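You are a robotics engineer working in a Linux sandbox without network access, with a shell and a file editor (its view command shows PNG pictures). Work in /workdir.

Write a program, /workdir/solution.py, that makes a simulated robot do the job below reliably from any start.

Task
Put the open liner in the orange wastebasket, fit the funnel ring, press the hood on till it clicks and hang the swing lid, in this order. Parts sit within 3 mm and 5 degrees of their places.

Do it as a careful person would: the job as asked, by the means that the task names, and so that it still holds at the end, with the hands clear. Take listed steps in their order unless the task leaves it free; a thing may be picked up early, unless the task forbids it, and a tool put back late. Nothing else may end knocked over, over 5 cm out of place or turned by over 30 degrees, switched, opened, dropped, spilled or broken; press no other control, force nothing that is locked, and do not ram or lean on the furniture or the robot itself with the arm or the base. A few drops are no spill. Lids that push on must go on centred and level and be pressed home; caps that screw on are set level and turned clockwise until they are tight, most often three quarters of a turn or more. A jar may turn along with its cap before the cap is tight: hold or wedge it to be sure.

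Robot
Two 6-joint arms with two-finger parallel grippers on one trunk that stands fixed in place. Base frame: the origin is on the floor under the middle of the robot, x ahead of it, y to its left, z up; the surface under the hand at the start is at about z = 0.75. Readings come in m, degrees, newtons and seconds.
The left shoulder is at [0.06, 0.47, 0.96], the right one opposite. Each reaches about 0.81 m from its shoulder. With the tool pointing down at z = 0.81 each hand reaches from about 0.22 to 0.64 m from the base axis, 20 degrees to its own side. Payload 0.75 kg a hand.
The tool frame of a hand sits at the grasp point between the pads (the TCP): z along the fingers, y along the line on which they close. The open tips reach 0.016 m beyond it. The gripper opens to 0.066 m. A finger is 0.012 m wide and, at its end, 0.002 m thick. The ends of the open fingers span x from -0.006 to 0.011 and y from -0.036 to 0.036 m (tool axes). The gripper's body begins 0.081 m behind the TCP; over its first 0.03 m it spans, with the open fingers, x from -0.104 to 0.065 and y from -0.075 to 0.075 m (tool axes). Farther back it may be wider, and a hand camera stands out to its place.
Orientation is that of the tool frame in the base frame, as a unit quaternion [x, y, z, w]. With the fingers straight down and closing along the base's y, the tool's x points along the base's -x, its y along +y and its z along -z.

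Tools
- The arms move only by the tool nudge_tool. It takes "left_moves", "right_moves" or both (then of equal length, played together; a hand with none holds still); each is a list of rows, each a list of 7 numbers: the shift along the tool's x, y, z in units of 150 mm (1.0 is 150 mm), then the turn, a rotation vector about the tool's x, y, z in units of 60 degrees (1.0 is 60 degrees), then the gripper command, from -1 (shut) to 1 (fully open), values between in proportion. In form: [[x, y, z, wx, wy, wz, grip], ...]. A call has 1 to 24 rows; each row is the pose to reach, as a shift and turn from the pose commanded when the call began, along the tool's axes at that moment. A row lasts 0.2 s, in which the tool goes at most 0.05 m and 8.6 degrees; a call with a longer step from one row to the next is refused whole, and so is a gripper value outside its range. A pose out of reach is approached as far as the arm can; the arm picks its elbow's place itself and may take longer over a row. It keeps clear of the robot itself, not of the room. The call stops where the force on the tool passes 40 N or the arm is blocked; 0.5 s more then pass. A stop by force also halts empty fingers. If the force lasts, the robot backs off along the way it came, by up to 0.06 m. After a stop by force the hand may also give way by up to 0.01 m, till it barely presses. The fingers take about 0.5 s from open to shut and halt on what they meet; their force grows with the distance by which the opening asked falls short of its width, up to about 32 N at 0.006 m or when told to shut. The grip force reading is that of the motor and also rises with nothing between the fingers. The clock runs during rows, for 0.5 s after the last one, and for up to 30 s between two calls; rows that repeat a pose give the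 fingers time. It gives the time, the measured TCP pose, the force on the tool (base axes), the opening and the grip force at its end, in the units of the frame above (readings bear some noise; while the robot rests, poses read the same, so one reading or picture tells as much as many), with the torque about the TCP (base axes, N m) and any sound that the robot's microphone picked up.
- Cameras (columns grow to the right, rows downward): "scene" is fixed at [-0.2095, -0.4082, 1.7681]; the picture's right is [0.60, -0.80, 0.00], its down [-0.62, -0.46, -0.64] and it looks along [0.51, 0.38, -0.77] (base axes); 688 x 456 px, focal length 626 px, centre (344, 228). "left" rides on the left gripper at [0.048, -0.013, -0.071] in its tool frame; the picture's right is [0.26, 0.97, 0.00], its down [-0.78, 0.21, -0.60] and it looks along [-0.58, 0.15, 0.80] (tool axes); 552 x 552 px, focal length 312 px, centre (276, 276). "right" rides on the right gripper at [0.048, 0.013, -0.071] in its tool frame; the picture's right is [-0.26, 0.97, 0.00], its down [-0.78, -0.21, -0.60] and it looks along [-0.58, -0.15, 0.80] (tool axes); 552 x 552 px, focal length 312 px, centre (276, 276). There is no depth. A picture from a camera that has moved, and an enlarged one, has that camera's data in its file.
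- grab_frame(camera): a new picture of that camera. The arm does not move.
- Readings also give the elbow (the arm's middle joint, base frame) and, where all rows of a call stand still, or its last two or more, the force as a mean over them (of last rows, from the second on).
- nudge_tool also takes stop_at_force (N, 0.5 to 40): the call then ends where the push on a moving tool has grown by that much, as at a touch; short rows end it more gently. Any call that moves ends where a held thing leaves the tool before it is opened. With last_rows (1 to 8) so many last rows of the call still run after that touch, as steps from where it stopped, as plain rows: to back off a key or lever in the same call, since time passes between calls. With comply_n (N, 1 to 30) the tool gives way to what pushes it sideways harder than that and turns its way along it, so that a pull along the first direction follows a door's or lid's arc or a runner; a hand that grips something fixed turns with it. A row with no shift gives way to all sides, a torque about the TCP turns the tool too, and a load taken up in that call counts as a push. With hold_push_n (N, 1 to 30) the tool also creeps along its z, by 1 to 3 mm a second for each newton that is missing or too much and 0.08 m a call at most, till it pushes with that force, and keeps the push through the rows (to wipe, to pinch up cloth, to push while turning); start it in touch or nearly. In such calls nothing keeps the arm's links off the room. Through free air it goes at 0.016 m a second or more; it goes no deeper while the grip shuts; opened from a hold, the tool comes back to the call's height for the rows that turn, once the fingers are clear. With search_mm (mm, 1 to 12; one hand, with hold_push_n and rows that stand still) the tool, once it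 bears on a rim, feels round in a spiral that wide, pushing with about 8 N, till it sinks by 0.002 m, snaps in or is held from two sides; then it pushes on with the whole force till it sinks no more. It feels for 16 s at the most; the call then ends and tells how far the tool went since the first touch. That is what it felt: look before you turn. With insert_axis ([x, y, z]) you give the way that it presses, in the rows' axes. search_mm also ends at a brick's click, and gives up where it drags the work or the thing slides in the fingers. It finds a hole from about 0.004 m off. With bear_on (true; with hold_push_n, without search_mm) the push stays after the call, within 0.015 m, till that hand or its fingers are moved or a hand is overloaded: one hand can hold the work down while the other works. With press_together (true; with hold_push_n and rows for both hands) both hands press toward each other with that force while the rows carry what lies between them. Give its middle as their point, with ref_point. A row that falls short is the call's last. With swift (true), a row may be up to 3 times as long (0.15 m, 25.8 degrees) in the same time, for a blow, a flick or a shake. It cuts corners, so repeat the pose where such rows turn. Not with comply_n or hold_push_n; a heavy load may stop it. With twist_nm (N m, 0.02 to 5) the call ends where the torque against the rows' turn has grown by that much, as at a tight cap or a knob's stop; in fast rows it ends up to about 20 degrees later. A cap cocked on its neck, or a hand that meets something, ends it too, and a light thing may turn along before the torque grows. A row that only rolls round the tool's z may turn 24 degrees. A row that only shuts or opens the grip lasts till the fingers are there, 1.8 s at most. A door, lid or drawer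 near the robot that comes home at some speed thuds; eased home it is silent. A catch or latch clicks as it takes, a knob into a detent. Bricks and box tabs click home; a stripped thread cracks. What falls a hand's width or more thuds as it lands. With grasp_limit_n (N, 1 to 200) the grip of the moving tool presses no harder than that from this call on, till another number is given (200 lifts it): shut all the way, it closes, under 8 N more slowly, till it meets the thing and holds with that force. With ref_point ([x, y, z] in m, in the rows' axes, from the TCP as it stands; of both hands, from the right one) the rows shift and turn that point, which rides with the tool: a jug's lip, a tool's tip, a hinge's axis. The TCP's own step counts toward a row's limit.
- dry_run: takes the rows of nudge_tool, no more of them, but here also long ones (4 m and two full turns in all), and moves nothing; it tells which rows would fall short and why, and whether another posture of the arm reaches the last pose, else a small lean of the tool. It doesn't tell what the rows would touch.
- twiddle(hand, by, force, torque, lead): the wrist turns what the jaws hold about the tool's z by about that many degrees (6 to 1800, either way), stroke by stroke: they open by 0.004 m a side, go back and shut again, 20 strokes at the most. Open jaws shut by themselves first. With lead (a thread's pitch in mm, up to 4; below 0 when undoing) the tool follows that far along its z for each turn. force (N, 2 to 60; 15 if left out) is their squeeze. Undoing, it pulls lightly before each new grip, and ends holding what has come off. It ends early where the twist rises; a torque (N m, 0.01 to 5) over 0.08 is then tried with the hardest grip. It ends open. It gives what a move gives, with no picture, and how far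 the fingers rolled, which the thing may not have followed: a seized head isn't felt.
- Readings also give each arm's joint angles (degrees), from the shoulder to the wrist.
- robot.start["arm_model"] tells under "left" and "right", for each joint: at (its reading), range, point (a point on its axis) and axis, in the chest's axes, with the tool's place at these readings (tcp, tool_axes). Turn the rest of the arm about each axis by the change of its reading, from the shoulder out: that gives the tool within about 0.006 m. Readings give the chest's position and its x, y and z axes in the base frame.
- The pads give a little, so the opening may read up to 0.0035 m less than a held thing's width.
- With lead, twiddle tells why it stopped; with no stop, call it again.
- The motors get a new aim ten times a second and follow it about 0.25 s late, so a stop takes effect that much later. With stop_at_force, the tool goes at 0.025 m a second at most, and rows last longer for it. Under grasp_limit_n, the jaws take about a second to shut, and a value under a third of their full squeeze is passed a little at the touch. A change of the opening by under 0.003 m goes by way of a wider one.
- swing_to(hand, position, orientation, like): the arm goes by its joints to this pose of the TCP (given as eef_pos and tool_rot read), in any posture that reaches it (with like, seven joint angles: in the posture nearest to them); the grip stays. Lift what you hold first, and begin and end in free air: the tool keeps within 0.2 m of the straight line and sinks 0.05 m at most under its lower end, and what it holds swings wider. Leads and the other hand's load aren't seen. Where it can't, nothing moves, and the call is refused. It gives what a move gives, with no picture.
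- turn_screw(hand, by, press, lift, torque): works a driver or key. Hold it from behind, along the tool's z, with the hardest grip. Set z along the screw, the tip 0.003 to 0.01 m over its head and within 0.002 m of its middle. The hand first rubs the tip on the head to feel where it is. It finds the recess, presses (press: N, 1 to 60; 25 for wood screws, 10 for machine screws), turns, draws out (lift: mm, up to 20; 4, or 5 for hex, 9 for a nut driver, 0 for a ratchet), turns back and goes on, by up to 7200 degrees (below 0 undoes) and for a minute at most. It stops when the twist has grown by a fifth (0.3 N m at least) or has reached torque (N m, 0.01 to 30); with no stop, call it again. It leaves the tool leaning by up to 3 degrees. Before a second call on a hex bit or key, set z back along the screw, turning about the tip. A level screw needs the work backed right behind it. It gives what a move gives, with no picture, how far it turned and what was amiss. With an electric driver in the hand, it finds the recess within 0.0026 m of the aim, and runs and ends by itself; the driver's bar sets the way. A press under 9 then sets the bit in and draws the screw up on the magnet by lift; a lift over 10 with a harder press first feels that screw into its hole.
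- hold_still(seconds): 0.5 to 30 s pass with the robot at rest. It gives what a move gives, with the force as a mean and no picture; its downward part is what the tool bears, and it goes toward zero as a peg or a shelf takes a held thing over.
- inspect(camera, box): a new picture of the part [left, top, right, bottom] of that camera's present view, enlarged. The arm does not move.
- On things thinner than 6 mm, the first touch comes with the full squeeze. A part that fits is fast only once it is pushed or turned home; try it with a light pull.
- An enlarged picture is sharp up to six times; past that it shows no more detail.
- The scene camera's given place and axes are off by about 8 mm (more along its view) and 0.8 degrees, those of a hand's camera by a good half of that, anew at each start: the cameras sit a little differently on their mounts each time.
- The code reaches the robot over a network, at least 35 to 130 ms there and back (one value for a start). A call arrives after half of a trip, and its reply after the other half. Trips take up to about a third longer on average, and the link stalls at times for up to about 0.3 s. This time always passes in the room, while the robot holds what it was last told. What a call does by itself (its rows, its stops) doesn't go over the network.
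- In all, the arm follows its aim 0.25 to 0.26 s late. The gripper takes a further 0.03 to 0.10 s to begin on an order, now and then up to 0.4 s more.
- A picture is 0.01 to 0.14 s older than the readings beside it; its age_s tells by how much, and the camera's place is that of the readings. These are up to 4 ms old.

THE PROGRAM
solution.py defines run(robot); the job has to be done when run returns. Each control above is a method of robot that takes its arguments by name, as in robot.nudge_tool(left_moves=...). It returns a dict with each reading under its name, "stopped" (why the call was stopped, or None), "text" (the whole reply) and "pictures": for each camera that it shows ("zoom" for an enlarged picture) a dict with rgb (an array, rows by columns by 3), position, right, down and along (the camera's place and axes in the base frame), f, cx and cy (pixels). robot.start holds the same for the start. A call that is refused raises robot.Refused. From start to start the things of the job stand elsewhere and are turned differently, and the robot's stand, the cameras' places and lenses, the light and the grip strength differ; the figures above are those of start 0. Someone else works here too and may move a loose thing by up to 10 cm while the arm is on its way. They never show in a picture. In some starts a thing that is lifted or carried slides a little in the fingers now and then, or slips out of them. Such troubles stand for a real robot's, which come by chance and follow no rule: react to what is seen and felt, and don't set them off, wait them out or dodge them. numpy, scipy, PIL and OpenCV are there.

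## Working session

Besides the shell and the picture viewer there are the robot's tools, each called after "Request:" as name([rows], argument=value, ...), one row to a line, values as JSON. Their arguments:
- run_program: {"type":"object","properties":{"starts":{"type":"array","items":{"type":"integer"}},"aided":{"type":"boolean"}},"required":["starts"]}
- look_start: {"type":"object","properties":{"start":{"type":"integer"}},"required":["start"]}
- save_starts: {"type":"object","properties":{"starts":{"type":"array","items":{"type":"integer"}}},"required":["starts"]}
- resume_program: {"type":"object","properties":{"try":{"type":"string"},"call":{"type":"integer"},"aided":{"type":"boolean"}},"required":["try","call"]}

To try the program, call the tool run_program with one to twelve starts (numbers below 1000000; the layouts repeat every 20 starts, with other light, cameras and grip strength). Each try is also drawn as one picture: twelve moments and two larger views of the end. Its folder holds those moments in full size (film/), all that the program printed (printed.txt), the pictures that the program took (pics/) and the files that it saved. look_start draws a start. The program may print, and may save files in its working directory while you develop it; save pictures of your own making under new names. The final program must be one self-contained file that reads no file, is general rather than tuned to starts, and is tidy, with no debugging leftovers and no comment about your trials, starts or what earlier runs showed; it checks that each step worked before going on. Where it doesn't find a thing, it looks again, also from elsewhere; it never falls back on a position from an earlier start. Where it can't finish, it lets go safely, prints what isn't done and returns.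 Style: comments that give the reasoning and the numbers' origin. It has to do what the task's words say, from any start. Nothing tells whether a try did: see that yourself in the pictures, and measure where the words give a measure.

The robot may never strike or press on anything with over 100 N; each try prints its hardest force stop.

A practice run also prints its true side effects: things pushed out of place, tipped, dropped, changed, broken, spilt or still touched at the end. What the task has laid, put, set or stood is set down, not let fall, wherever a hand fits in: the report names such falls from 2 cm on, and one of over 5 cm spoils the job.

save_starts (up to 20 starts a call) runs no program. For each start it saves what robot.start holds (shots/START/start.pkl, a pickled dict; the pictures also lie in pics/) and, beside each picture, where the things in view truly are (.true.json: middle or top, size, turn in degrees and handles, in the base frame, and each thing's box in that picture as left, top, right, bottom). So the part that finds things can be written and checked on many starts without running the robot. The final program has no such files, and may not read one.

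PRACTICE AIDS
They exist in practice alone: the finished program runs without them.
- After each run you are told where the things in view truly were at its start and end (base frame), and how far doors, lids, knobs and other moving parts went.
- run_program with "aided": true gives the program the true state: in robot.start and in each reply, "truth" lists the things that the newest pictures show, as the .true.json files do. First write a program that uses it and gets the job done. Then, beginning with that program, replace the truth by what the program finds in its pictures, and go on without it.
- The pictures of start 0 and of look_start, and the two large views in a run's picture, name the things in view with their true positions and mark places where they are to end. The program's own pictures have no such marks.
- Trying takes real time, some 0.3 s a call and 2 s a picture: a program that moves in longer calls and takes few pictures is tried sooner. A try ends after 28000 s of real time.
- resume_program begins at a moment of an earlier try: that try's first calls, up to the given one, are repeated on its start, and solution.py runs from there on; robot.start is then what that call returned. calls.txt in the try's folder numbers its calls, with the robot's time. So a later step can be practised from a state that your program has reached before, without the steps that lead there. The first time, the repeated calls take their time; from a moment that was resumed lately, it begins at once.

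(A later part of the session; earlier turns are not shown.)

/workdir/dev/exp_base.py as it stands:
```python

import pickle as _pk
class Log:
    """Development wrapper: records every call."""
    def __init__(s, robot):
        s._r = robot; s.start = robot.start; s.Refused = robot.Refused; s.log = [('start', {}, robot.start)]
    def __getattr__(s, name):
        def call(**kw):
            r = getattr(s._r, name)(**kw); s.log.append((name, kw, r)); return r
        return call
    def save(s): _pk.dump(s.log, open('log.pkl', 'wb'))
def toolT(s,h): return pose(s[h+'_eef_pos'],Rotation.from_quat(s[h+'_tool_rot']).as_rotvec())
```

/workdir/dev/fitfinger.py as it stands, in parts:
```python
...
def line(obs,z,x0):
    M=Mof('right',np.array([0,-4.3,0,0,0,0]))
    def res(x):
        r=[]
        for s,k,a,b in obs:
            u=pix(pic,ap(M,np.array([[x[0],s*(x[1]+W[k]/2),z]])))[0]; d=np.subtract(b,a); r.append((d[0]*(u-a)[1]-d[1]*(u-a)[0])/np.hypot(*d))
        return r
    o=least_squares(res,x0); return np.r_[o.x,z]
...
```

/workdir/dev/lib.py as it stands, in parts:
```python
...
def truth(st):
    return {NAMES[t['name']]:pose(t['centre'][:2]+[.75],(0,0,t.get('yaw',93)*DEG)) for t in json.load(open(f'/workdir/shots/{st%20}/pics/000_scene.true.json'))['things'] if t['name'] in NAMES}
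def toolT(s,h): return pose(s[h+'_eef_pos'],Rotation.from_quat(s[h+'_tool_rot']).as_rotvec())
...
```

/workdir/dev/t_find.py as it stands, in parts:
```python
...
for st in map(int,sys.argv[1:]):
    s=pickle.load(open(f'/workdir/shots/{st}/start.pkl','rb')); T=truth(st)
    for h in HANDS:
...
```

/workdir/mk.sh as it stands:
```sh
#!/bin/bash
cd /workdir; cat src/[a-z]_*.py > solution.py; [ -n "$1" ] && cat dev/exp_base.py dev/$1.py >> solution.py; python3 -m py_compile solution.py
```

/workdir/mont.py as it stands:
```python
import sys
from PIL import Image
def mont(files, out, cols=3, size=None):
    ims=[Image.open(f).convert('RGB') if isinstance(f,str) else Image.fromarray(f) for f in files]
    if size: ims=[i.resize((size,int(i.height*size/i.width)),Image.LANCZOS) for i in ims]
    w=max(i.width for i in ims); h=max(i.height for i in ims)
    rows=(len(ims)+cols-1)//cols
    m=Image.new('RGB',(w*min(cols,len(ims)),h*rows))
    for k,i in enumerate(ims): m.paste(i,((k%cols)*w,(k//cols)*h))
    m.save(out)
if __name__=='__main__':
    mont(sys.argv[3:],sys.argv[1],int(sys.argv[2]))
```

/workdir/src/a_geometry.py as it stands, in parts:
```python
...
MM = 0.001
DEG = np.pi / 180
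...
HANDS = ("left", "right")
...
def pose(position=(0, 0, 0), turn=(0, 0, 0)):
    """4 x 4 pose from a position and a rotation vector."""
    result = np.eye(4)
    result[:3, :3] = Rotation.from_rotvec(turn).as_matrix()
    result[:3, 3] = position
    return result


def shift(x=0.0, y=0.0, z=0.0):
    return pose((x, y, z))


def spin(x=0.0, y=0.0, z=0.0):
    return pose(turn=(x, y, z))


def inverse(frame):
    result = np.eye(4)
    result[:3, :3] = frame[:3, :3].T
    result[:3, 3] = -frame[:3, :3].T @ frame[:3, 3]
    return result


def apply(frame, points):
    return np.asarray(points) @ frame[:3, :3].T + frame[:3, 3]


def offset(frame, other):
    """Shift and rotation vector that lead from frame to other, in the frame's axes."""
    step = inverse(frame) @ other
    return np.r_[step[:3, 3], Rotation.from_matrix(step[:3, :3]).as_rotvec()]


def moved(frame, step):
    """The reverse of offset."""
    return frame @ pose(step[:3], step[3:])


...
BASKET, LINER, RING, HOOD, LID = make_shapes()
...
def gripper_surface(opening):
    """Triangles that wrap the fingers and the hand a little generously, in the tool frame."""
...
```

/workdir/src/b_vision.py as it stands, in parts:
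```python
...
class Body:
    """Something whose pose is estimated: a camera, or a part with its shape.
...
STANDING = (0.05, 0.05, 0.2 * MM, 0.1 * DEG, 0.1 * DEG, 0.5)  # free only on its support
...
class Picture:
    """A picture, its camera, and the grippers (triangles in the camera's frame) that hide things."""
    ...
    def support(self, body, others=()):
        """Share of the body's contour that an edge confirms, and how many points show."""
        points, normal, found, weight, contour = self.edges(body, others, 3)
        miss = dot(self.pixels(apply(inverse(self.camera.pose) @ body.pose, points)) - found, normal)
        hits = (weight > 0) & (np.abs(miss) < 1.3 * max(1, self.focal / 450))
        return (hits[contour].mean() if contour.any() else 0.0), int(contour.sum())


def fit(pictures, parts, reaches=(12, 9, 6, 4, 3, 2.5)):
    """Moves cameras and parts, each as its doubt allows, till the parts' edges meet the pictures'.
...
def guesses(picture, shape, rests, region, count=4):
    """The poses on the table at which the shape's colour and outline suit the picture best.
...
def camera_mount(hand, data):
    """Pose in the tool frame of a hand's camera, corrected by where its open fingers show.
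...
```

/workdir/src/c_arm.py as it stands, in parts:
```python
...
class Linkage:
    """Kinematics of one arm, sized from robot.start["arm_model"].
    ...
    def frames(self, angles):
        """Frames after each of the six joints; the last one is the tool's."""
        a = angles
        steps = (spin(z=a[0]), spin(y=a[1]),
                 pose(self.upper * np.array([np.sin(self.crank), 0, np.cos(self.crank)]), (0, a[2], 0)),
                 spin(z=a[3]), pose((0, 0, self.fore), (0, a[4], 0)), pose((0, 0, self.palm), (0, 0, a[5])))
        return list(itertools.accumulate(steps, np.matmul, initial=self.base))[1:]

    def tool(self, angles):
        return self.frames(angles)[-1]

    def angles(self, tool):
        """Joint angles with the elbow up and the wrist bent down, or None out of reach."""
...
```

Request:
run_program(starts=[0,9], aided=true)

```text
start 0: the program ran to its end; ended at 114 s after 81 calls; force stops 0; side effects: none; picture: runs/005_start0/film.png
truly, at the start (base frame, m): open liner middle [0.32, 0.205, 0.808]; desk bin top [0.395, 0.02, 0.754], turned -90.0 degrees; funnel ring middle [0.328, -0.165, 0.762], turned 64.0 degrees; swing lid middle [0.278, 0.473, 0.772], turned -10.0 degrees; basket hood middle [0.351, -0.373, 0.778], turned -87.0 degrees; orange wastebasket middle [0.395, 0.02, 0.825], turned -90.0 degrees; paper cup middle [0.62, 0.12, 0.806], turned -90.0 degrees; spare bin bag middle [0.562, 0.276, 0.757]
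truly, at the end (base frame, m): open liner middle [0.32, 0.205, 0.808]; desk bin top [0.395, 0.02, 0.754], turned -90.0 degrees; funnel ring middle [0.328, -0.165, 0.762], turned 64.0 degrees; swing lid middle [0.278, 0.473, 0.772], turned -10.0 degrees; basket hood middle [0.351, -0.373, 0.778], turned -87.0 degrees; orange wastebasket middle [0.395, 0.02, 0.825], turned -90.0 degrees; paper cup middle [0.62, 0.12, 0.806], turned -90.0 degrees; spare bin bag middle [0.562, 0.276, 0.757]; empty can middle [0.71, 0.21, 0.807], turned -90.0 degrees; lid middle [0.81, 0.13, 0.96], turned -90.0 degrees
truly, parts that move: spray bottle trigger turns from 0 (shut) to 20 (open) degrees: -0 at the start, -0 to -0 on the way, -0 at the end
0.5 -1.2] None
right [49.  5. 92.  6. 85. 36.] [-1.5  3.9  3.3 -0.1  0.3 -0.1] None
right [ 43. -13. 111.  26.  54.  15.] [ 0.6 -0.1 -1.3  0.3  0.   0.5] None
right [-38. -21. 100.   0. 101. -38.] [ 0.2 -0.6 12.1 -2.7  0.   0.5] None
left [-62.   7.  85.  17.  98.  46.] [-0.5 -3.4  5.8  0.3  1.4  0.1] None
left [-44.  -1.  86.  -7.  79.  43.] [ 1.3 -0.4  7.9  1.2  1.3  0.5] None
left [-89. -29. 128.  34.  81.  11.] [-3.6  4.6 -1.6 -1.4 -0.8 -1.1] None
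left [-57.   3.  95.   9.  61.  41.] [ 5.6 -5.   0.1  0.   0.9 -0.2] None
left [-54.  10.  85.   6.  96.  -7.] [-3.  -0.2 -2.1  0.2 -0.5  1.2] None
left [-40.  33.  48. -24.  93. -82.] [-1.9 -0.3  0.1 -0.  -0.3 -0.3] None
left [ -45.    5.   84.   -1.   86. -162.] [ 2.4 -2.1  3.3 -0.3  0.  -0.2] None
left [-41.  38.  37. -21. 105. -38.] [ 4.5 -1.  -2.3  0.   0.  -0.5] None
left [ -46.    3.   82.   -1.   89. -157.] [ 1.  -3.6  4.  -0.2  0.2  0.6] None
left [-68.  26.  58.  18.  93.   1.] [ 3.3  1.1 -1.9 -0.5  0.2 -1.1] None
left [-51. -33. 115.   1.  83. -16.] [-4.7 -0.2 -0.1  0.1 -0.3  1.5] None
left [-74.  11.  85.  22.  72. -64.] [ 0.8  6.8  2.4 -0.7  0.6 -0.3] None
left [-26.   7.  90. -21.  94. -28.] [-4.3 -4.3  4.9  0.8  0.2 -0.3] None
left [-55.  34.  40.   4. 104.  28.] [ 3.5 -3.8 -4.7 -0.2  0.  -0.3] None
left [-48.  24.  58.   0.  98. -48.] [-1.8 -4.5  7.6 -0.5  0.5  1.4] None
[0, 0, -3] [ 1.2  1.3 -0.1 -0.5  0.5 -0.2] [0.0, 0.8, -4.4]
[0, 0, -1] [-0.1  0.1 -2.9  0.1 -0.1 -0. ] [-2.6, 2.8, -4.4]
[0, 0, -1] [ 0.   0.  -0.2  0.   0.  -0.1] [-0.9, -0.1, -2.6]
[0, 0, 1] [-0.1  0.  -0.2  0.   0.   0. ] [-0.2, -0.4, -3.0]
[0, 0, 1] [-0.2 -0.2 -0.1  0.1 -0.1 -0. ] [3.9, -4.3, 1.2]
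[0, 0, 2] [-0.7 -0.9 -0.   0.3 -0.2  0. ] [6.4, -7.3, 3.4]
[0, 0, 2] [-0.1 -0.3  1.9 -0.  -0.1 -0. ] [6.9, -7.8, 3.6]
[0, 0, 2] [-0.1 -0.   3.2 -0.1  0.1  0. ] [9.6, -9.8, 3.5]
[2, 0, 0] [ 0.8  1.1  1.2 -0.1  0.1 -0.1] [10.2, -10.3, 4.2]
[2, 0, 0] [ 0.4  0.4 -0.5  0.   0.  -0.2] [9.4, -10.3, 3.4]
[2, 0, 0] [ 2.5  1.   0.   0.1 -0.  -0.1] [9.1, -9.0, 4.4]
[2, 0, 0] [ 1.8 -0.7  0.  -0.1  0.  -0. ] [10.0, -9.6, 3.0]
[-2, 0, 0] [ 0.1 -0.  -0.1  0.   0.   0. ] [5.7, -6.0, 2.1]
[-2, 0, 0] [ 0.   0.  -0.9  0.   0.   0. ] [-4.3, 3.8, -4.4]
[-2, 0, 0] [-0.4 -0.2 -1.7  0.1 -0.2 -0. ] [-5.5, 3.9, -4.9]
[-2, 0, 0] [-2.1  0.6 -3.9  0.3 -0.2 -0.1] [-7.9, 8.5, -5.4]
[-2, 0, 0] [-1.5 -0.2 -0.3  0.1 -0.   0. ] [-7.8, 7.9, -4.3]
[0, 0, 0] [-0.2  0.2 -0.   0.   0.   0. ] [-7.7, 7.7, -4.2]
[0, 0, 0] [-0.1  0.  -0.1  0.   0.   0. ] [-8.0, 7.0, -4.5]

start 9: the program ran to its end; ended at 104 s after 80 calls; force stops 0; side effects: none; picture: runs/005_start9/film.png
truly, at the start (base frame, m): open liner middle [0.37, 0.205, 0.808]; desk bin top [0.419, 0.024, 0.754], turned -14.0 degrees; funnel ring middle [0.42, -0.158, 0.762], turned 89.0 degrees; swing lid middle [0.352, 0.397, 0.772], turned 107.0 degrees; basket hood middle [0.442, -0.411, 0.778], turned 9.0 degrees; orange wastebasket middle [0.419, 0.024, 0.825], turned -14.0 degrees; paper cup middle [0.67, 0.12, 0.806], turned -90.0 degrees; spare bin bag middle [0.612, 0.276, 0.757]
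truly, at the end (base frame, m): open liner middle [0.37, 0.205, 0.808]; funnel ring middle [0.42, -0.158, 0.762], turned 89.0 degrees; swing lid middle [0.352, 0.397, 0.772], turned 107.0 degrees; basket hood middle [0.442, -0.411, 0.778], turned 9.0 degrees; orange wastebasket middle [0.419, 0.024, 0.825], turned -14.0 degrees; paper cup middle [0.67, 0.12, 0.806], turned -90.0 degrees; spare bin bag middle [0.612, 0.276, 0.757]
truly, parts that move: spray bottle trigger turns from 0 (shut) to 20 (open) degrees: -0 at the start, -0 to -0 on the way, -0 at the end
.1  0.2  0.4 -0.5] None
right [41. 19. 70.  5. 92. 29.] [-3.1  3.7  6.  -0.2 -0.  -0.2] None
right [ 41.  -9. 106.  27.  56.  13.] [ 0.2  2.2 -3.3  0.2  0.1  0.8] None
right [-38. -21. 100.   0. 101. -38.] [ 0.8 -0.9 10.5 -2.6 -0.2  0. ] None
left [-56.  13.  78.  18.  98.  52.] [ 0.3 -6.3  7.3  0.6  1.6  0.3] None
left [-42.   3.  81.  -7.  80.  45.] [-3.3  1.8  5.3  0.3  0.7  0.9] None
left [-75. -26. 127.  34.  72.  22.] [-0.1  2.5 -1.7 -0.4 -0.3 -1. ] None
left [-54.   6.  92.   8.  61.  44.] [ 2.8 -6.6 -0.9  0.2  0.5  0.5] None
left [-49.  17.  76.   7.  98.  -1.] [-3.1 -1.9 -1.9  0.2 -0.6  0.8] None
left [-38.  39.  40. -24.  96. -81.] [-3.6 -0.6  0.  -0.3 -0.1 -0.6] None
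left [ -40.   12.   76.   -2.   88. -157.] [ 1.9 -2.6  5.  -0.6  0.2 -0.5] None
left [-65.  29.  55.  18.  93.   4.] [ 2.8  0.1 -2.6 -0.8  0.4 -0.4] None
left [-41. -25. 110.  -2.  80.  -5.] [-2.7 -2.4  0.2  0.3 -0.3  0.6] None
left [-70.  13.  83.  21.  71. -60.] [ 2.   6.9  0.8 -0.6  0.5  0. ] None
left [-23.  16.  78. -20.  97. -27.] [ 1.2 -2.6  3.3  1.  -0.2  0. ] None
left [-72.  30.  55.  21.  89. -84.] [ 2.6  0.6  0.2 -0.3  0.1  1.1] None
left [ -56.   14.   79.   11.   88. -119.] [ 2.6 -3.8  4.9 -0.1 -0.  -0.1] None
left [-61.  13.  82.   9.  70. -37.] [-1.2  3.   0.  -0.3 -0.1 -1.1] None
left [-48.  24.  58.   0.  98. -48.] [ 4.   1.7 -5.   0.3 -0.3  1.1] None
[0, 0, -3] [ 0.3 -0.  -2.8  0.   0.1 -0.1] [-9.1, 8.7, -5.5]
[0, 0, -1] [-0.  -0.1 -1.1  0.   0.   0. ] [-8.1, 9.3, -5.6]
[0, 0, -1] [-0.4 -0.4 -0.8  0.   0.   0. ] [-7.4, 8.8, -5.7]
[0, 0, 1] [-0.4 -0.4 -0.3 -0.  -0.1  0. ] [-4.4, 4.6, -0.9]
[0, 0, 1] [-0.1  0.   0.   0.   0.   0. ] [-2.9, 2.5, -1.6]
[0, 0, 2] [-1.3 -1.6  1.5  0.3 -0.2 -0. ] [3.1, -3.9, 3.7]
[0, 0, 2] [ 0.1  0.2  2.5 -0.1  0.1 -0. ] [3.8, -4.9, 4.2]
[0, 0, 2] [-0.4 -0.4  0.4  0.1 -0.1  0. ] [2.0, -3.2, 3.9]
[2, 0, 0] [ 1.1  0.6  5.1 -0.3  0.3 -0.2] [6.0, -5.8, 3.5]
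[2, 0, 0] [-0.1  0.4  1.8 -0.1  0.1 -0.1] [7.5, -8.0, 4.1]
[2, 0, 0] [ 1.3  0.2  3.  -0.3  0.3 -0.2] [9.0, -9.4, 4.1]
[2, 0, 0] [2.3 0.3 0.4 0.  0.  0. ] [9.2, -9.7, 2.8]
[-2, 0, 0] [ 0.5  0.2  0.  -0.1  0.  -0. ] [0.6, -1.3, -0.6]
[-2, 0, 0] [ 0.1  0.5 -0.4  0.   0.1  0. ] [-4.1, 4.6, -5.1]
[-2, 0, 0] [-0.6 -0.8 -4.7  0.5 -0.5  0.1] [-6.9, 7.0, -4.9]
[-2, 0, 0] [-0.6 -0.5 -1.6  0.1 -0.1  0.1] [-9.7, 8.0, -5.7]
[-2, 0, 0] [-1.7  0.2  0.   0.   0.   0. ] [-9.2, 8.0, -5.4]
[0, 0, 0] [-0.3 -0.2 -0.4  0.   0.   0. ] [-8.1, 8.1, -5.6]
[0, 0, 0] [-0.1 -0.1 -0.1  0.   0.   0. ] [-7.4, 7.6, -5.5]
```

```bash
cd /workdir/dev; cat > t_err.py <<'EOF'
from lib import *
from scipy.optimize import least_squares
data={}
for run,st in (('005',0),('005',9)):
    log=pickle.load(open(f'/workdir/runs/{run}_start{st}/log.pkl','rb')); T=truth(st); s=log[0][2]
    K={h:Linkage(s,h) for h in HANDS}; mount={h:camera_mount(h,s['pictures'][h])[0] for h in HANDS}
    last=s; prev=s
    for name,kw,r in log[1:]:
        if name=='nudge_tool': prev=last; last=r; continue
        h=kw['camera']; d=r['pictures'][h]; C=toolT(last,h)@mount[h]
        pic=Picture(d,Body(C,(.01,)*3+(3*DEG,)*3),[apply(inverse(mount[h]),gripper_surface(.066))]); obs=[]
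        for shape in (BASKET,LINER,LID) if h=='left' else (BASKET,RING,HOOD):
            p=T[shape][:2,3]; res=[]; pic.camera.pose=C
            for g in guesses(pic,shape,[np.eye(4)],((p[0]-.04,p[0]+.04),(p[1]-.04,p[1]+.04)),2):
                pic.camera.pose=C; b=Body(g,STANDING,shape); fit([pic],[b]); sup=pic.support(b); res.append((sup[0],sup[1],b,pic.camera.pose))
            if res:
                su,n,b,cp=max(res,key=lambda r:r[0])
                if su>.7 and n>150:
                    M=inverse(cp)@b.pose
                    if b.pose[:3,0]@T[shape][:3,0]<0: M=M@spin(z=np.pi)
                    obs.append((shape,M))
        if not obs: continue
        # camera from all parts at their true places
        cams=[T[sh]@inverse(M) for sh,M in obs]; k=max(range(len(obs)),key=lambda i:obs[i][0] in(RING,BASKET)); pic.camera.pose=cams[k]
        parts=[Body(cams[k]@M,(1*MM,1*MM,.2*MM,.1*DEG,.1*DEG,.4*DEG),sh) for sh,M in obs]
        data.setdefault((st,h),[]).append((K[h].angles(toolT(last,h)),[(sh.name,M) for sh,M in obs],K[h].angles(toolT(prev,h)),mount[h]))
        print(st,h,(K[h].angles(toolT(last,h))/DEG).round(),[(sh.name[:4],(offset(toolT(last,h),c@inverse(mount[h]))/([MM]*3+[DEG]*3)).round(1).tolist()) for c,(sh,_) in zip(cams,obs)][:2])
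pickle.dump(data,open('/workdir/v/err.pkl','wb'))
EOF
python3 t_err.py | head -30
```

```text
0 right [65.  1. 90. -5. 87. 69.] [('funn', [2.6, 4.3, -0.3, -1.5, 0.3, 2.8]), ('hood', [-0.5, 1.2, -1.2, -2.1, 0.7, 2.5])]
0 right [53. 22. 64. 10. 79. 59.] [('wast', [2.5, 3.4, -2.2, -1.9, -0.3, 2.5])]
0 right [44.  2. 90.  5. 91. -9.] [('wast', [-0.9, 7.6, -7.9, 0.3, -0.7, 2.8]), ('funn', [-0.8, 3.1, 1.3, -0.6, -1.6, 2.6])]
0 right [ 66.  26.  47.  -7. 100.  31.] [('wast', [0.2, 4.7, -5.7, -1.5, -1.0, 2.5])]
0 right [ 39.   5.  87.  15.  81. 107.] [('funn', [3.3, -0.3, 1.0, -1.2, 1.0, 2.8]), ('hood', [-0.1, -0.9, 0.7, -1.4, 1.5, 2.6])]
0 right [ 39.  16.  80.  28.  61. 133.] [('wast', [2.4, 0.2, -2.2, -0.3, 1.7, 2.5]), ('funn', [2.3, 1.0, 1.0, -0.6, 1.1, 3.0])]
0 right [ 76.  20.  69. -14. 104.  57.] [('wast', [-220.9, -204.0, 65.7, -10.0, -29.2, -82.1]), ('funn', [0.5, 4.5, -0.8, -1.6, 0.2, 2.5])]
0 right [58. 16. 70. -2. 81. -6.] [('wast', [-4.3, -1.3, -4.1, -1.4, -1.4, 2.3])]
0 right [56.  9. 77.  2. 96. 56.] [('funn', [1.1, 4.0, 0.2, -1.5, 0.1, 2.7]), ('hood', [3.2, 0.4, -1.1, -2.2, -0.4, 2.2])]
0 right [38. 42. 38. 31. 98. 50.] [('wast', [2.5, 2.3, -0.7, -2.0, -0.5, 1.8])]
0 right [ 59. -37. 133. -15.  63. -46.] [('wast', [-11.4, 6.6, -13.9, 0.4, 0.1, 3.4]), ('funn', [-5.6, 3.5, -0.8, 0.8, -1.4, 2.8])]
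0 right [ 57.  14.  63.  -3.  91. -27.] [('wast', [-4.0, -3.5, -3.0, -0.9, -1.4, 2.3])]
0 right [49.  6. 91.  6. 85. 36.] [('funn', [0.7, 3.7, 0.4, -1.7, -0.5, 2.8]), ('hood', [0.3, 1.8, 1.5, -1.8, -0.8, 2.6])]
0 right [ 43. -13. 111.  26.  54.  16.] [('wast', [-0.6, 4.8, -3.4, -0.7, -1.3, 2.7])]
0 left [-44.   0.  85.  -6.  80.  44.] [('wast', [0.4, -3.2, -4.1, -0.6, -0.6, 0.5])]
0 left [-89. -29. 128.  35.  80.  10.] [('wast', [3.2, -6.9, -2.8, -0.2, -0.2, 0.3]), ('line', [-6.1, -2.0, 0.4, 0.3, 1.3, 0.2])]
0 left [-57.   3.  97.  10.  61.  40.] [('wast', [-1.0, -2.4, -0.7, -0.4, -0.4, 0.3])]
0 left [-54.  10.  84.   6.  96.  -6.] [('wast', [2.8, -1.9, -0.4, 0.2, -0.3, 0.4]), ('line', [-0.7, -3.7, 4.8, -0.6, -0.2, 0.5])]
0 left [-40.  34.  48. -23.  93. -82.] [('wast', [-2.2, 0.2, -2.8, 0.1, 2.2, 0.3])]
0 left [ -44.    6.   84.   -2.   86. -161.] [('swin', [2.0, -3.1, 1.3, -1.0, -0.0, -0.1])]
0 left [-41.  37.  38. -21. 104. -39.] [('wast', [8.5, -0.0, -1.9, 0.7, -1.6, 1.4])]
0 left [ -45.    3.   82.   -1.   88. -156.] [('swin', [1.4, -2.2, -0.2, -0.9, 0.3, 0.2])]
0 left [-68.  25.  59.  18.  94.   0.] [('wast', [0.6, -3.0, -1.3, -0.0, -0.2, 0.7])]
0 left [-51. -32. 114.   0.  83. -14.] [('line', [0.4, -0.8, 2.6, 0.6, -0.1, 0.5])]
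0 left [-74.  11.  85.  22.  72. -64.] [('wast', [2.6, -0.7, -1.8, 0.4, 0.2, 0.4])]
0 left [-56.  33.  42.   4. 104.  27.] [('wast', [2.8, -2.4, 0.3, -0.1, -1.5, 0.7])]
9 right [54. 12. 75. -4. 90. 58.] [('funn', [-4.1, -2.8, 1.8, 1.5, -0.6, -0.0]), ('hood', [-24.4, -2.4, -4.1, 1.2, 2.4, 1.2])]
9 right [51. 28. 53. 11. 84. 57.] [('wast', [-1.0, -3.1, 1.4, 1.2, -0.7, 0.6]), ('funn', [-2.4, -2.6, 1.8, 1.5, -0.2, 0.0])]
9 right [ 37.  17.  70.   5.  97. -15.] [('wast', [5.5, -8.6, -5.3, 0.2, 1.6, -0.3]), ('funn', [1.3, -3.2, 2.6, 1.1, 1.2, 0.0])]
9 right [ 64.  35.  30.  -8. 107.  27.] [('wast', [-3.4, -7.4, -3.6, 0.6, 0.6, 1.3]), ('funn', [-1.1, -2.5, 2.6, 1.6, 0.4, 0.5])]
```

```bash
cd /workdir/dev; cat > t_err2.py <<'EOF'
from lib import *
from scipy.optimize import least_squares
data=pickle.load(open('/workdir/v/err.pkl','rb'))
def loads(K,a):
    F=K.frames(a); com=[(F[1][:3,3]*.4+F[2][:3,3]*.6,.8),(F[2][:3,3]*.5+F[4][:3,3]*.5,.6),(F[4][:3,3]*.6+F[5][:3,3]*.4,.8)]
    ax=[F[0][:3,2],F[1][:3,1],F[2][:3,1],F[3][:3,2],F[4][:3,1],F[5][:3,2]]; first=[0,0,1,2,2,2]
    return np.array([sum(np.cross(c-F[j][:3,3],[0,0,-9.8*m])@ax[j] for c,m in com[first[j]:]) for j in range(6)])
for (st,h),D in data.items():
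    s=pickle.load(open(f'/workdir/shots/{st}/start.pkl','rb')); K=Linkage(s,h); T={k.name:v for k,v in truth(st).items()}
    use=('funnel ring',) if h=='right' else ('wastebasket','swing lid')
    for mode in (0,1,2):
        def res(x):
            r=[x[:6]/5,x[6:12]/3,x[12:18]/1,x[18:]/.7]
            for a,obs,prev,mount in D:
                L=loads(K,a); e=x[:6]+(mode>0)*x[6:12]*L+(mode>1)*x[12:18]*np.sign(a-prev)
                for n,M in obs:
                    if n in use:
                        y=x[18+3*use.index(n):][:3]; r.append(offset(T[n]@pose((y[0]*MM,y[1]*MM,0),(0,0,y[2]*DEG)),K.tool(a+e*DEG)@mount@M)/([MM]*3+[.3*DEG]*3))
            return np.concatenate(r)
        o=least_squares(res,np.zeros(24),loss='soft_l1'); R=o.fun[24:].reshape(-1,6)*([1]*3+[.3]*3)
        print(st,h,mode,len(R),o.x[:6*(mode+1)].round(2).tolist(),'res',(1.48*np.median(np.abs(R),0)).round(2))
EOF
python3 t_err2.py
```

```text
0 right 0 8 [0.22, -0.35, 0.55, 0.73, -1.51, 2.26] res [0.71 0.55 0.71 0.19 0.16 0.11]
0 right 1 8 [0.18, -0.97, -0.81, 0.77, -1.53, 2.2, 0.0, 0.09, 0.48, 0.38, -0.3, -0.0] res [0.45 0.35 0.59 0.19 0.11 0.12]
0 right 2 8 [0.15, -1.11, -1.49, 0.8, -1.52, 2.2, -0.0, 0.12, 0.69, 0.54, -0.2, 0.0, 0.02, -0.01, 0.04, 0.04, 0.04, 0.01] res [0.39 0.14 0.42 0.14 0.1  0.1 ]
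0 left 0 11 [0.14, -0.44, 0.37, -0.54, -0.33, 0.5] res [1.51 1.35 0.77 0.75 0.61 0.19]
0 left 1 11 [0.11, -0.51, -3.73, -0.52, -0.21, 0.48, -0.0, 0.02, 1.25, -0.5, -2.25, 0.0] res [0.75 1.   0.69 0.57 0.48 0.2 ]
0 left 2 11 [-0.03, -0.46, -4.33, -0.48, -0.18, 0.84, 0.0, 0.01, 1.44, -1.48, -3.19, 0.0, 0.01, 0.19, 0.23, -0.19, -0.13, 0.07] res [0.85 0.87 0.78 0.27 0.32 0.11]
9 right 0 11 [0.34, 0.41, -0.23, -1.38, 0.86, 0.67] res [0.46 0.32 0.33 0.1  0.23 0.13]
9 right 1 11 [0.21, 1.11, -0.82, -1.39, 0.98, 0.49, -0.0, -0.07, 0.05, -0.78, 0.01, -0.0] res [0.32 0.31 0.44 0.2  0.2  0.13]
9 right 2 11 [0.2, 1.12, -0.66, -1.38, 0.97, 0.51, -0.0, -0.07, 0.01, -0.58, -0.07, 0.0, -0.02, -0.04, -0.04, 0.03, -0.02, 0.05] res [0.43 0.46 0.36 0.15 0.21 0.07]
9 left 0 12 [-0.3, 0.53, -0.56, 3.62, 2.68, -0.16] res [1.37 1.63 1.66 0.49 0.46 0.29]
9 left 1 12 [-0.28, 1.6, -4.31, 3.6, 3.06, -0.27, -0.0, -0.12, 0.95, 0.09, -1.55, -0.0] res [1.46 1.08 0.65 0.43 0.69 0.26]
9 left 2 12 [-0.24, 1.55, -5.24, 3.61, 3.2, -0.21, -0.0, -0.11, 1.22, 0.25, -1.74, 0.0, 0.11, 0.24, 0.22, 0.12, 0.05, -0.09] res [1.78 0.91 0.8  0.43 0.48 0.21]
```

```bash
cd /workdir/dev; cat > t_fric.py <<'EOF'
from lib import *
np.set_printoptions(linewidth=200,suppress=True)
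def jac(K,a):
    F=K.frames(a); ax=[F[0][:3,2],F[1][:3,1],F[2][:3,1],F[3][:3,2],F[4][:3,1],F[5][:3,2]]
    return np.array([np.r_[np.cross(w,F[5][:3,3]-f[:3,3]),w] for w,f in zip(ax,F)]).T
for st in (0,9):
    log=pickle.load(open(f'/workdir/runs/005_start{st}/log.pkl','rb')); s=log[0][2]; h='left'; K=Linkage(s,h)
    cmd=toolT(s,h); rows=[]
    for name,kw,r in log[1:]:
        if name!='nudge_tool' or h+'_moves' not in kw: continue
        cmd=moved(cmd,np.array(kw[h+'_moves'][-1][:6])*([.15]*3+[60*DEG]*3))
        a=K.angles(toolT(r,h)); c=K.angles(cmd); tau=jac(K,a).T@np.r_[r[h+'_contact_force'],r[h+'_moment']]
        rows.append((a,c,tau))
    a0=rows[-20][0]
    if st==0:
      for a,c,tau in rows[-20:]: print(((a-a0)/DEG).round(2),((c-a)/DEG).round(2),tau.round(2))
    E=np.array([(c-a)/DEG for a,c,t in rows]); Tq=np.array([t for a,c,t in rows])
    for j in range(6):
        p=np.polyfit(E[:,j],Tq[:,j],1); p2=np.polyfit(E[-19:,j],Tq[-19:,j],1); print(j,'Nm/deg',p.round(2),'res',np.std(Tq[:,j]-np.polyval(p,E[:,j])).round(2),p2.round(2),np.std(Tq[-19:,j]-np.polyval(p2,E[-19:,j])).round(2),'range',E[:,j].min().round(2),E[:,j].max().round(2),Tq[:,j].min().round(2),Tq[:,j].max().round(2))
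EOF
python3 t_fric.py
```

```text
[0. 0. 0. 0. 0. 0.] [ 0.11 -1.09  0.4   0.04 -0.09 -0.62] [ 0.28 -0.7  -3.46  0.16 -2.8   0.12]
[ 0.01  0.13 -0.22 -0.03  0.74 -0.22] [ 0.11 -1.11 -0.13  0.07 -0.18 -0.39] [0.18 1.97 1.3  0.13 0.02 0.08]
[ 0.02  0.08 -0.7  -0.02  1.11 -0.21] [ 0.09 -1.02  0.09  0.06 -0.33 -0.41] [-0.12  1.62  1.74  0.    0.59  0.1 ]
[ 0.02  0.09 -0.75 -0.02  1.15 -0.32] [ 0.09 -0.99 -0.11  0.06 -0.16 -0.29] [-0.46  1.1   0.75 -0.13 -0.    0.11]
[ 0.03  0.11 -0.83 -0.02  1.2  -0.31] [ 0.08 -1.05  0.22  0.06 -0.43 -0.3 ] [-0.28  1.35  0.76 -0.05 -0.13  0.08]
[ 0.03  0.04 -0.74 -0.01  1.02 -0.31] [ 0.08 -1.02  0.39  0.06 -0.46 -0.3 ] [-0.08  0.03 -1.17 -0.02 -1.05  0.08]
[ 0.05 -0.03 -0.62 -0.08  0.57 -0.31] [ 0.07 -1.02  0.78  0.12 -0.44 -0.31] [-0.19 -0.69 -2.45 -0.07 -1.83  0.11]
[-0.   -0.09 -0.16  0.    0.09 -0.35] [ 0.12 -1.03  0.81  0.04 -0.39 -0.27] [-0.13 -0.73 -2.63 -0.03 -1.96  0.07]
[ 0.01 -0.03  0.36 -0.   -0.33 -0.33] [ 0.1  -1.15  0.78  0.05 -0.39 -0.28] [ 0.16 -0.47 -3.19  0.11 -2.63  0.09]
[ 0.03 -0.27  0.98 -0.01 -0.54 -0.43] [-0.09 -1.26  0.71  0.05 -0.38 -0.36] [ 0.18 -0.74 -3.53  0.12 -2.77  0.12]
[ 0.03 -0.4   1.09 -0.01 -0.53 -0.66] [-0.27 -1.47  1.14  0.05 -0.6  -0.31] [-0.09 -0.39 -3.21  0.   -2.66  0.1 ]
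[-0.08 -1.08  2.18 -0.09 -1.02 -0.89] [-0.34 -1.12  0.58  0.13 -0.3  -0.26] [ 0.22 -0.96 -3.35  0.12 -2.44  0.12]
[-0.33 -1.18  2.34 -0.02 -1.   -1.13] [-0.27 -1.36  0.95  0.06 -0.52 -0.2 ] [ 0.38 -0.21 -3.12  0.21 -2.65  0.11]
[-0.34 -1.19  2.34 -0.02 -0.99 -1.14] [-0.08 -1.01  0.42  0.06 -0.34 -0.01] [ 0.02 -0.32 -2.01  0.06 -1.64  0.09]
[-0.34 -1.17  2.13 -0.02 -0.8  -1.14] [ 0.1  -0.7   0.1   0.06 -0.33  0.17] [-0.32  1.54  2.17 -0.11  1.04  0.01]
[-0.36 -1.23  1.89  0.08 -0.74 -1.15] [ 0.3  -0.3  -0.21 -0.03 -0.18  0.36] [-0.66  1.68  2.45 -0.26  1.21 -0.05]
[-0.1  -1.21  1.11  0.02 -0.39 -1.02] [ 0.22  0.02  0.03  0.03 -0.33  0.4 ] [ 0.01  1.45  3.38  0.01  2.21 -0.08]
[ 0.05 -0.98  0.69 -0.06 -0.28 -0.88] [ 0.24  0.14 -0.11  0.1  -0.24  0.44] [-0.1   0.94  2.92 -0.05  2.07 -0.12]
[ 0.08 -0.98  0.69 -0.06 -0.28 -0.84] [ 0.21  0.14 -0.11  0.1  -0.23  0.4 ] [-0.12  0.91  2.86 -0.09  2.03 -0.12]
[ 0.09 -0.96  0.64 -0.06 -0.25 -0.84] [ 0.2   0.12 -0.06  0.1  -0.26  0.4 ] [-0.42  1.16  2.97 -0.21  2.05 -0.15]
0 Nm/deg [-0.61 -0.03] res 0.39 [-0.88 -0.05] 0.2 range -0.79 0.53 -1.55 0.81
1 Nm/deg [0.58 0.75] res 0.79 [0.98 1.27] 0.84 range -1.47 0.62 -0.96 1.97
2 Nm/deg [-4.24  0.57] res 1.52 [-5.61  1.67] 1.03 range -0.94 1.14 -3.53 3.4
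3 Nm/deg [ 0.04 -0.03] res 0.19 [ 0.51 -0.05] 0.12 range -0.47 0.85 -0.44 0.57
4 Nm/deg [1.3  0.23] res 1.85 [10.04  2.99] 1.39 range -0.65 0.35 -2.8 3.06
5 Nm/deg [-0.19  0.02] res 0.05 [-0.27  0.02] 0.03 range -0.62 0.8 -0.15 0.12
0 Nm/deg [-0.35 -0.11] res 0.51 [-0.69 -0.12] 0.2 range -0.96 0.38 -1.96 0.96
1 Nm/deg [0.95 0.48] res 0.81 [1.19 0.37] 0.92 range -1.12 0.79 -1.4 1.97
2 Nm/deg [-3.78  0.49] res 1.55 [-4.4   0.59] 0.84 range -1.02 0.95 -3.28 3.58
3 Nm/deg [-0.04 -0.05] res 0.17 [0.92 0.  ] 0.11 range -0.36 1.25 -0.36 0.45
4 Nm/deg [1.2  0.68] res 1.81 [7.15 0.95] 1.32 range -0.87 0.35 -2.62 3.12
5 Nm/deg [-0.21 -0.02] res 0.05 [-0.26 -0.03] 0.02 range -0.66 0.42 -0.12 0.11
```

```bash
cd /workdir; cat > dev/exp2.py <<'EOF'
def run(robot):
    robot = Log(robot)
    try: main(robot)
    finally: robot.save()
def main(robot):
    st = {'r': robot.start}
    K = {h: Linkage(robot.start, h) for h in HANDS}
    cmd = {h: K[h].angles(toolT(robot.start,h)) for h in HANDS}
    def go(h, b, **kw):
        a = cmd[h]
        path = [K[h].tool(a+(b-a)*u) for u in np.linspace(0,1,41)]
        L = sum(max(np.linalg.norm(o[:3])/.035, np.linalg.norm(o[3:])/(7*DEG)) for o in (offset(p,q) for p,q in zip(path,path[1:])))
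        n = int(L*1.1)+1; path = [K[h].tool(a+(b-a)*u) for u in np.linspace(0,1,n+1)]
        for k in range(0, n, 20):
            rows = [list(offset(path[k], p)/([.15]*3+[60*DEG]*3))+[1] for p in path[k+1:k+21]]
            st['r'] = robot.nudge_tool(**{h+'_moves': rows}, **kw)
        cmd[h] = b.copy()
        return K[h].angles(toolT(st['r'],h))
    D = spin(y=np.pi); out = {}
    go('left', K['left'].angles(shift(.25,.62,1.12)@D))
    h = 'right'
    b0 = K[h].angles(shift(.4,-.1,1.0)@D); go(h, b0)
    for j in range(6):
        step = [.1,.2,.2,.1,.1,.2][j]
        seq = list(range(1,11))+list(range(9,-11,-1))+list(range(-9,1))
        out[j] = []
        for k in seq:
            b = b0.copy(); b[j] += k*step*DEG
            out[j].append((b, go(h, b)))
    out['far'] = []
    rng = np.random.default_rng(0)
    for h in ('right',):
      for i in range(40):
        while True:
            b = K[h].angles(shift(rng.uniform(.25,.5),rng.uniform(-.55,-.05),rng.uniform(.98,1.1))@spin(*rng.normal(0,.2,2))@spin(z=rng.uniform(-1,1))@D)
            if b is not None and b[2]>25*DEG and K[h].tool(b)[0,3]<.5: break
        s = rng.choice([-1,1],6)
        go(h, b - s*2*DEG); q1 = go(h, b); q2 = go(h, b - s*[.3,.5,.5,.1,.1,.3]*DEG); q3 = go(h, cmd[h])
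        out['far'].append((b, s, q1, q2, q3))
    _pk.dump(out, open('out.pkl','wb'))
EOF
./mk.sh exp2
```

```text
(no output)
```

Request:
run_program(starts=[1,11])

```text
start 1: the program ran to its end; ended at 390 s after 402 calls; force stops 0; side effects: none; picture: runs/006_start1/film.png
truly, at the start (base frame, m): open liner middle [0.37, 0.205, 0.808]; desk bin top [0.398, 0.026, 0.754], turned 124.0 degrees; funnel ring middle [0.388, -0.171, 0.762], turned -1.0 degrees; swing lid middle [0.344, 0.348, 0.772], turned -95.0 degrees; basket hood middle [0.466, -0.352, 0.778], turned 171.0 degrees; orange wastebasket middle [0.398, 0.026, 0.825], turned 124.0 degrees
truly, at the end (base frame, m): open liner middle [0.37, 0.205, 0.808]; desk bin top [0.398, 0.026, 0.754], turned 124.0 degrees; funnel ring middle [0.388, -0.171, 0.762], turned -1.0 degrees; swing lid middle [0.344, 0.348, 0.772], turned -95.0 degrees; basket hood middle [0.466, -0.352, 0.778], turned 171.0 degrees; sponge middle [0.65, -0.34, 0.766]; basket leaflet middle [0.519, 0.595, 0.857], turned -82.0 degrees; orange wastebasket middle [0.398, 0.026, 0.825], turned 124.0 degrees; spray bottle trigger middle [0.813, -0.34, 0.975], turned to -0.0 degrees (shut 0.0, open 20.0)
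truly, parts that move: spray bottle trigger turns from 0 (shut) to 20 (open) degrees: -0 at the start, -0 to -0 on the way, -0 at the end

start 11: the program ran to its end; ended at 433 s after 402 calls; force stops 0; side effects: none; picture: runs/006_start11/film.png
truly, at the start (base frame, m): open liner middle [0.42, 0.205, 0.808]; desk bin top [0.397, 0.046, 0.754], turned 104.0 degrees; funnel ring middle [0.473, -0.162, 0.762], turned 5.0 degrees; swing lid middle [0.373, 0.481, 0.772], turned -87.0 degrees; basket hood middle [0.427, -0.326, 0.778], turned -89.0 degrees; orange wastebasket middle [0.397, 0.046, 0.825], turned 104.0 degrees; spare bin bag middle [0.662, 0.276, 0.757]; paper cup middle [0.72, 0.12, 0.806], turned -90.0 degrees; basket leaflet middle [0.541, 0.566, 0.857], turned -92.0 degrees
truly, at the end (base frame, m): open liner middle [0.42, 0.205, 0.808]; desk bin top [0.397, 0.046, 0.754], turned 104.0 degrees; funnel ring middle [0.473, -0.162, 0.762], turned 5.0 degrees; swing lid middle [0.373, 0.481, 0.772], turned -87.0 degrees; basket hood middle [0.427, -0.326, 0.778], turned -89.0 degrees; sponge middle [0.7, -0.34, 0.766]; orange wastebasket middle [0.397, 0.046, 0.825], turned 104.0 degrees; basket leaflet middle [0.541, 0.566, 0.857], turned -92.0 degrees
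truly, parts that move: spray bottle trigger turns from 0 (shut) to 20 (open) degrees: -0 at the start, -0 to -0 on the way, -0 at the end
```

```bash
cd /workdir/dev; cat > plot.py <<'EOF'
import numpy as np, cv2
def plot(series,w=420,h=260,title='',line=True):
    im=np.full((h,w,3),255,np.uint8); X=np.concatenate([s[0] for s in series]); Y=np.concatenate([s[1] for s in series])
    x0,x1,y0,y1=X.min(),X.max(),Y.min(),Y.max()
    f=lambda x,y:(int(20+(x-x0)/(x1-x0+1e-9)*(w-40)),int(h-20-(y-y0)/(y1-y0+1e-9)*(h-40)))
    if y0<0<y1: cv2.line(im,f(x0,0),f(x1,0),(200,200,200))
    for (x,y),c in zip(series,[(255,0,0),(0,0,255),(0,150,0),(200,120,0),(150,0,150),(0,0,0)]):
        for i in range(len(x)):
            cv2.circle(im,f(x[i],y[i]),2,c,-1)
            if line and i: cv2.line(im,f(x[i-1],y[i-1]),f(x[i],y[i]),c)
    cv2.putText(im,'%s x %.2f..%.2f y %.2f..%.2f'%(title,x0,x1,y0,y1),(5,12),0,.42,(0,0,0)); return im
EOF
python3 - <<'EOF'
from lib import *
from plot import plot
np.set_printoptions(linewidth=200,suppress=True)
O=[pickle.load(open(f'/workdir/runs/006_start{s}/out.pkl','rb')) for s in (1,11)]
ims=[]
for j in range(6):
    ser=[]
    for o in O:
        c=np.array([a for a,b in o[j]])/DEG; q=np.array([b for a,b in o[j]])/DEG; ser.append((c[:,j]-c[-1,j],q[:,j]-c[-1,j]))
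    ims.append(plot(ser,title=f'joint {j}'))
mont(ims,'/workdir/v/a.png',3)
for o in O:
    b,s,q1,q2,q3=[np.array(x) for x in zip(*o['far'])]
    for j in range(6):
        e=(b-q1)[:,j]/DEG; A=np.c_[np.ones(len(b)),s[:,j]]; p=np.linalg.lstsq(A,e,rcond=None)[0]
        print(j,'sag, band',p.round(2),'res',(e-A@p).std().round(2),'move on relax',((q2-q1)[:,j]*s[:,j]/DEG).mean().round(2),((q2-q1)[:,j]/DEG).std().round(2),'then',((q3-q2)[:,j]/DEG).std().round(3))
EOF
```

```text
0 sag, band [0.19 0.36] res 0.24 move on relax 0.02 0.06 then 0.015
1 sag, band [-0.21  0.52] res 0.39 move on relax 0.08 0.11 then 0.021
2 sag, band [-0.14  0.43] res 0.67 move on relax 0.06 0.17 then 0.038
3 sag, band [-0.44  0.09] res 0.39 move on relax 0.1 0.16 then 0.028
4 sag, band [0.05 0.12] res 0.39 move on relax 0.07 0.22 then 0.099
5 sag, band [0.21 0.34] res 0.28 move on relax 0.1 0.17 then 0.049
0 sag, band [0.26 0.4 ] res 0.3 move on relax 0.0 0.04 then 0.016
1 sag, band [-0.17  0.66] res 0.48 move on relax 0.05 0.13 then 0.045
2 sag, band [-0.42  0.62] res 0.56 move on relax 0.1 0.17 then 0.063
3 sag, band [-1.04  0.11] res 1.01 move on relax 0.06 0.12 then 0.039
4 sag, band [0.55 0.08] res 0.99 move on relax 0.05 0.2 then 0.07
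5 sag, band [0.67 0.18] res 0.99 move on relax 0.07 0.12 then 0.038
```

View /workdir/v/a.png

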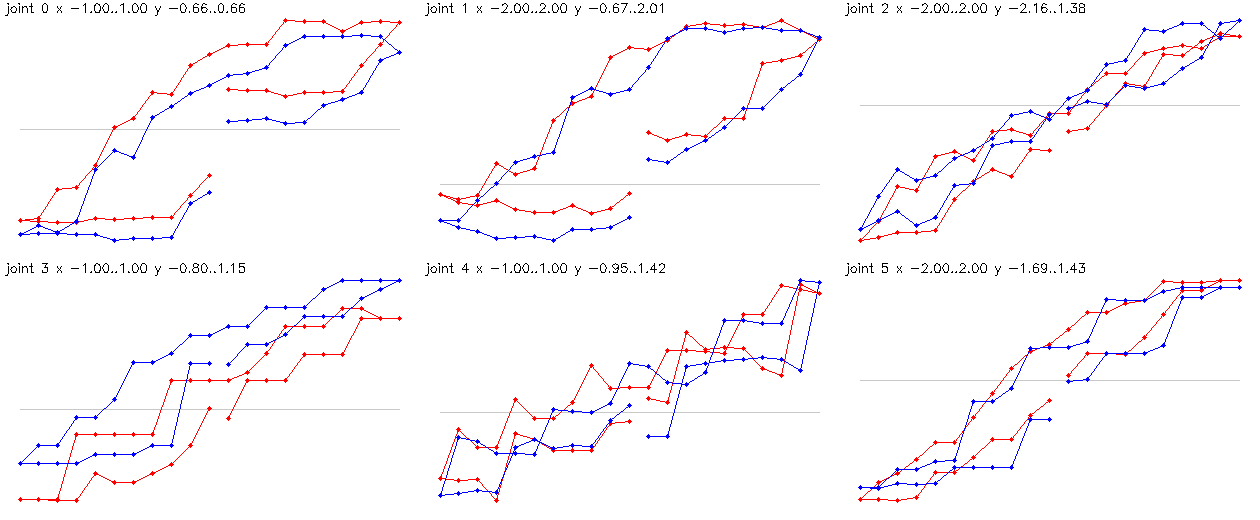

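```bash
cd /workdir/dev; python3 - <<'EOF'
from lib import *
np.set_printoptions(linewidth=200,suppress=True)
o=pickle.load(open(f'/workdir/runs/006_start1/out.pkl','rb'))
log=pickle.load(open(f'/workdir/runs/006_start1/log.pkl','rb')); s=log[0][2]; h='right'; K=Linkage(s,h)
b0=o[0][-1][0]
for j in (4,):
  for b,q in o[j][:22]:
    print(((b-b0)/DEG)[j].round(1),((q-b0)/DEG).round(2),((K.tool(q)-K.tool(b))[:3,3]/MM).round(1))
for st in (1,11):
  log=pickle.load(open(f'/workdir/runs/006_start{st}/log.pkl','rb')); s=log[0][2]
  for hyp in (0,1):
    cmd=toolT(s,h); last=s; E=[]
    for name,kw,r in log[1:]:
        if name=='nudge_tool' and h+'_moves' in kw:
            d=np.array(kw[h+'_moves'][-1][:6])*([.15]*3+[60*DEG]*3); R=(cmd if hyp==0 else toolT(last,h))[:3,:3]
            new=pose(cmd[:3,3]+R@d[:3],R@d[3:]); new[:3,:3]=new[:3,:3]@cmd[:3,:3]; cmd=new
            T=toolT(r,h); E.append(np.r_[(T-cmd)[:3,3]/MM,Rotation.from_matrix(T[:3,:3]@cmd[:3,:3].T).as_rotvec()/DEG])
        last=r
    E=np.array(E); print(st,hyp,[E[k:k+40].mean(0).round(1).tolist() for k in (0,200,240,280,320,360)],E[240:].std(0).round(2))
EOF
```

```text
0.1 [-0.01  0.53 -0.51  0.01  0.14 -0.01] [ 1.3  1.4 -2. ]
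0.2 [-0.01  0.53 -0.47  0.01  0.1  -0.01] [ 1.6  1.6 -2.2]
0.3 [ 0.01  0.48 -0.44 -0.04  0.85  0.01] [-0.1 -0.1 -1.9]
0.4 [ 0.02  0.42 -0.37 -0.05  0.67  0.02] [ 0.3  0.4 -1.8]
0.5 [ 0.01  0.48 -0.44 -0.05  0.69  0.01] [ 0.8  0.8 -1.9]
0.6 [ 0.02  0.46 -0.41 -0.05  0.68  0.02] [ 0.9  1.  -1.9]
0.7 [-0.01  0.42 -0.24  0.03  0.47 -0.01] [ 1.3  1.4 -2.4]
0.8 [-0.03  0.36 -0.1   0.03  0.39 -0.03] [ 1.5  1.4 -2.6]
0.9 [-0.03  0.47 -0.29 -0.02  1.37 -0.03] [ 0.  -0.5 -2.5]
1.0 [-0.06  0.43 -0.25  0.06  1.28 -0.06] [ 0.4 -0.1 -2.4]
0.9 [-0.06  0.43 -0.29  0.06  1.32 -0.06] [ 0.1 -0.4 -2.2]
0.8 [-0.07  0.47 -0.37  0.06  1.36 -0.06] [-0.  -0.5 -2.1]
0.7 [-0.02  0.45 -0.37  0.21  1.05 -0.02] [-0.1  0.6 -2. ]
0.6 [-0.02  0.45 -0.37  0.21  1.05 -0.02] [-0.4  0.3 -2. ]
0.5 [-0.02  0.37 -0.27  0.11  0.63 -0.01] [ 0.3  0.7 -1.8]
0.4 [-0.02  0.37 -0.29  0.11  0.65 -0.01] [ 0.   0.4 -1.7]
0.3 [-0.01  0.39 -0.32  0.11  0.66 -0.  ] [-0.2  0.3 -1.7]
0.2 [-0.01  0.39 -0.32  0.11  0.66 -0.  ] [-0.4  0.  -1.7]
0.1 [ 0.02  0.44 -0.38  0.01  0.26  0.02] [ 0.5  0.9 -1.9]
0.0 [ 0.02  0.44 -0.38  0.01  0.26  0.02] [ 0.3  0.6 -1.9]
-0.1 [ 0.02  0.42 -0.35  0.01  0.25  0.02] [-0.   0.3 -1.9]
-0.2 [ 0.02  0.54 -0.55  0.02  0.5   0.02] [-0.4 -0.  -1.8]
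1 0 [[0.4, 1.8, -2.6, -0.3, 0.3, 0.1], [0.3, 1.1, -2.0, -0.1, 0.2, 0.0], [0.0, 0.6, -2.6, 0.3, 0.4, 0.0], [0.3, 0.4, -1.8, 0.3, 0.3, 0.0], [0.3, 0.2, -2.6, 0.4, 0.4, -0.0], [-0.7, 0.5, -1.5, 0.5, 0.3, 0.1]] [1.81 1.66 3.07 0.53 0.46 0.34]
1 1 [[-0.1, 1.7, -3.1, -0.3, 0.3, 0.1], [-0.7, 0.6, -2.3, -0.1, 0.2, 0.0], [-3.6, -1.2, -14.7, 0.7, -1.3, -0.5], [-4.7, -0.1, -31.9, 1.0, -2.5, -0.3], [-5.2, 2.3, -48.1, 1.7, -2.1, -0.6], [-5.4, 7.0, -76.6, 0.7, -3.2, 0.7]] [ 1.94  3.7  23.69  1.69  1.25  0.82]
11 0 [[-0.7, 0.8, -0.5, 0.2, 0.4, 0.0], [0.0, 0.7, -1.8, 0.1, 0.5, -0.0], [-0.1, 0.8, -3.6, 0.6, 0.6, 0.1], [-0.3, 0.5, -2.7, 0.6, 0.5, 0.1], [0.4, 0.6, -3.7, 0.7, 0.6, 0.0], [-0.1, 5.0, -2.0, 2.1, -0.3, 1.1]] [2.14 3.9  3.77 1.09 0.76 0.85]
11 1 [[-0.6, 0.5, -0.2, 0.2, 0.4, 0.0], [-0.5, -0.3, -1.3, 0.1, 0.4, -0.0], [-1.4, -0.2, -13.4, 1.2, -0.5, -0.3], [-1.4, 2.3, -29.4, 1.7, -1.8, -0.1], [-1.8, 3.9, -46.7, 1.6, -1.2, -0.5], [-2.4, 12.4, -71.2, 1.7, -2.9, 2.0]] [ 2.22  5.77 22.19  1.37  1.68  1.36]
```

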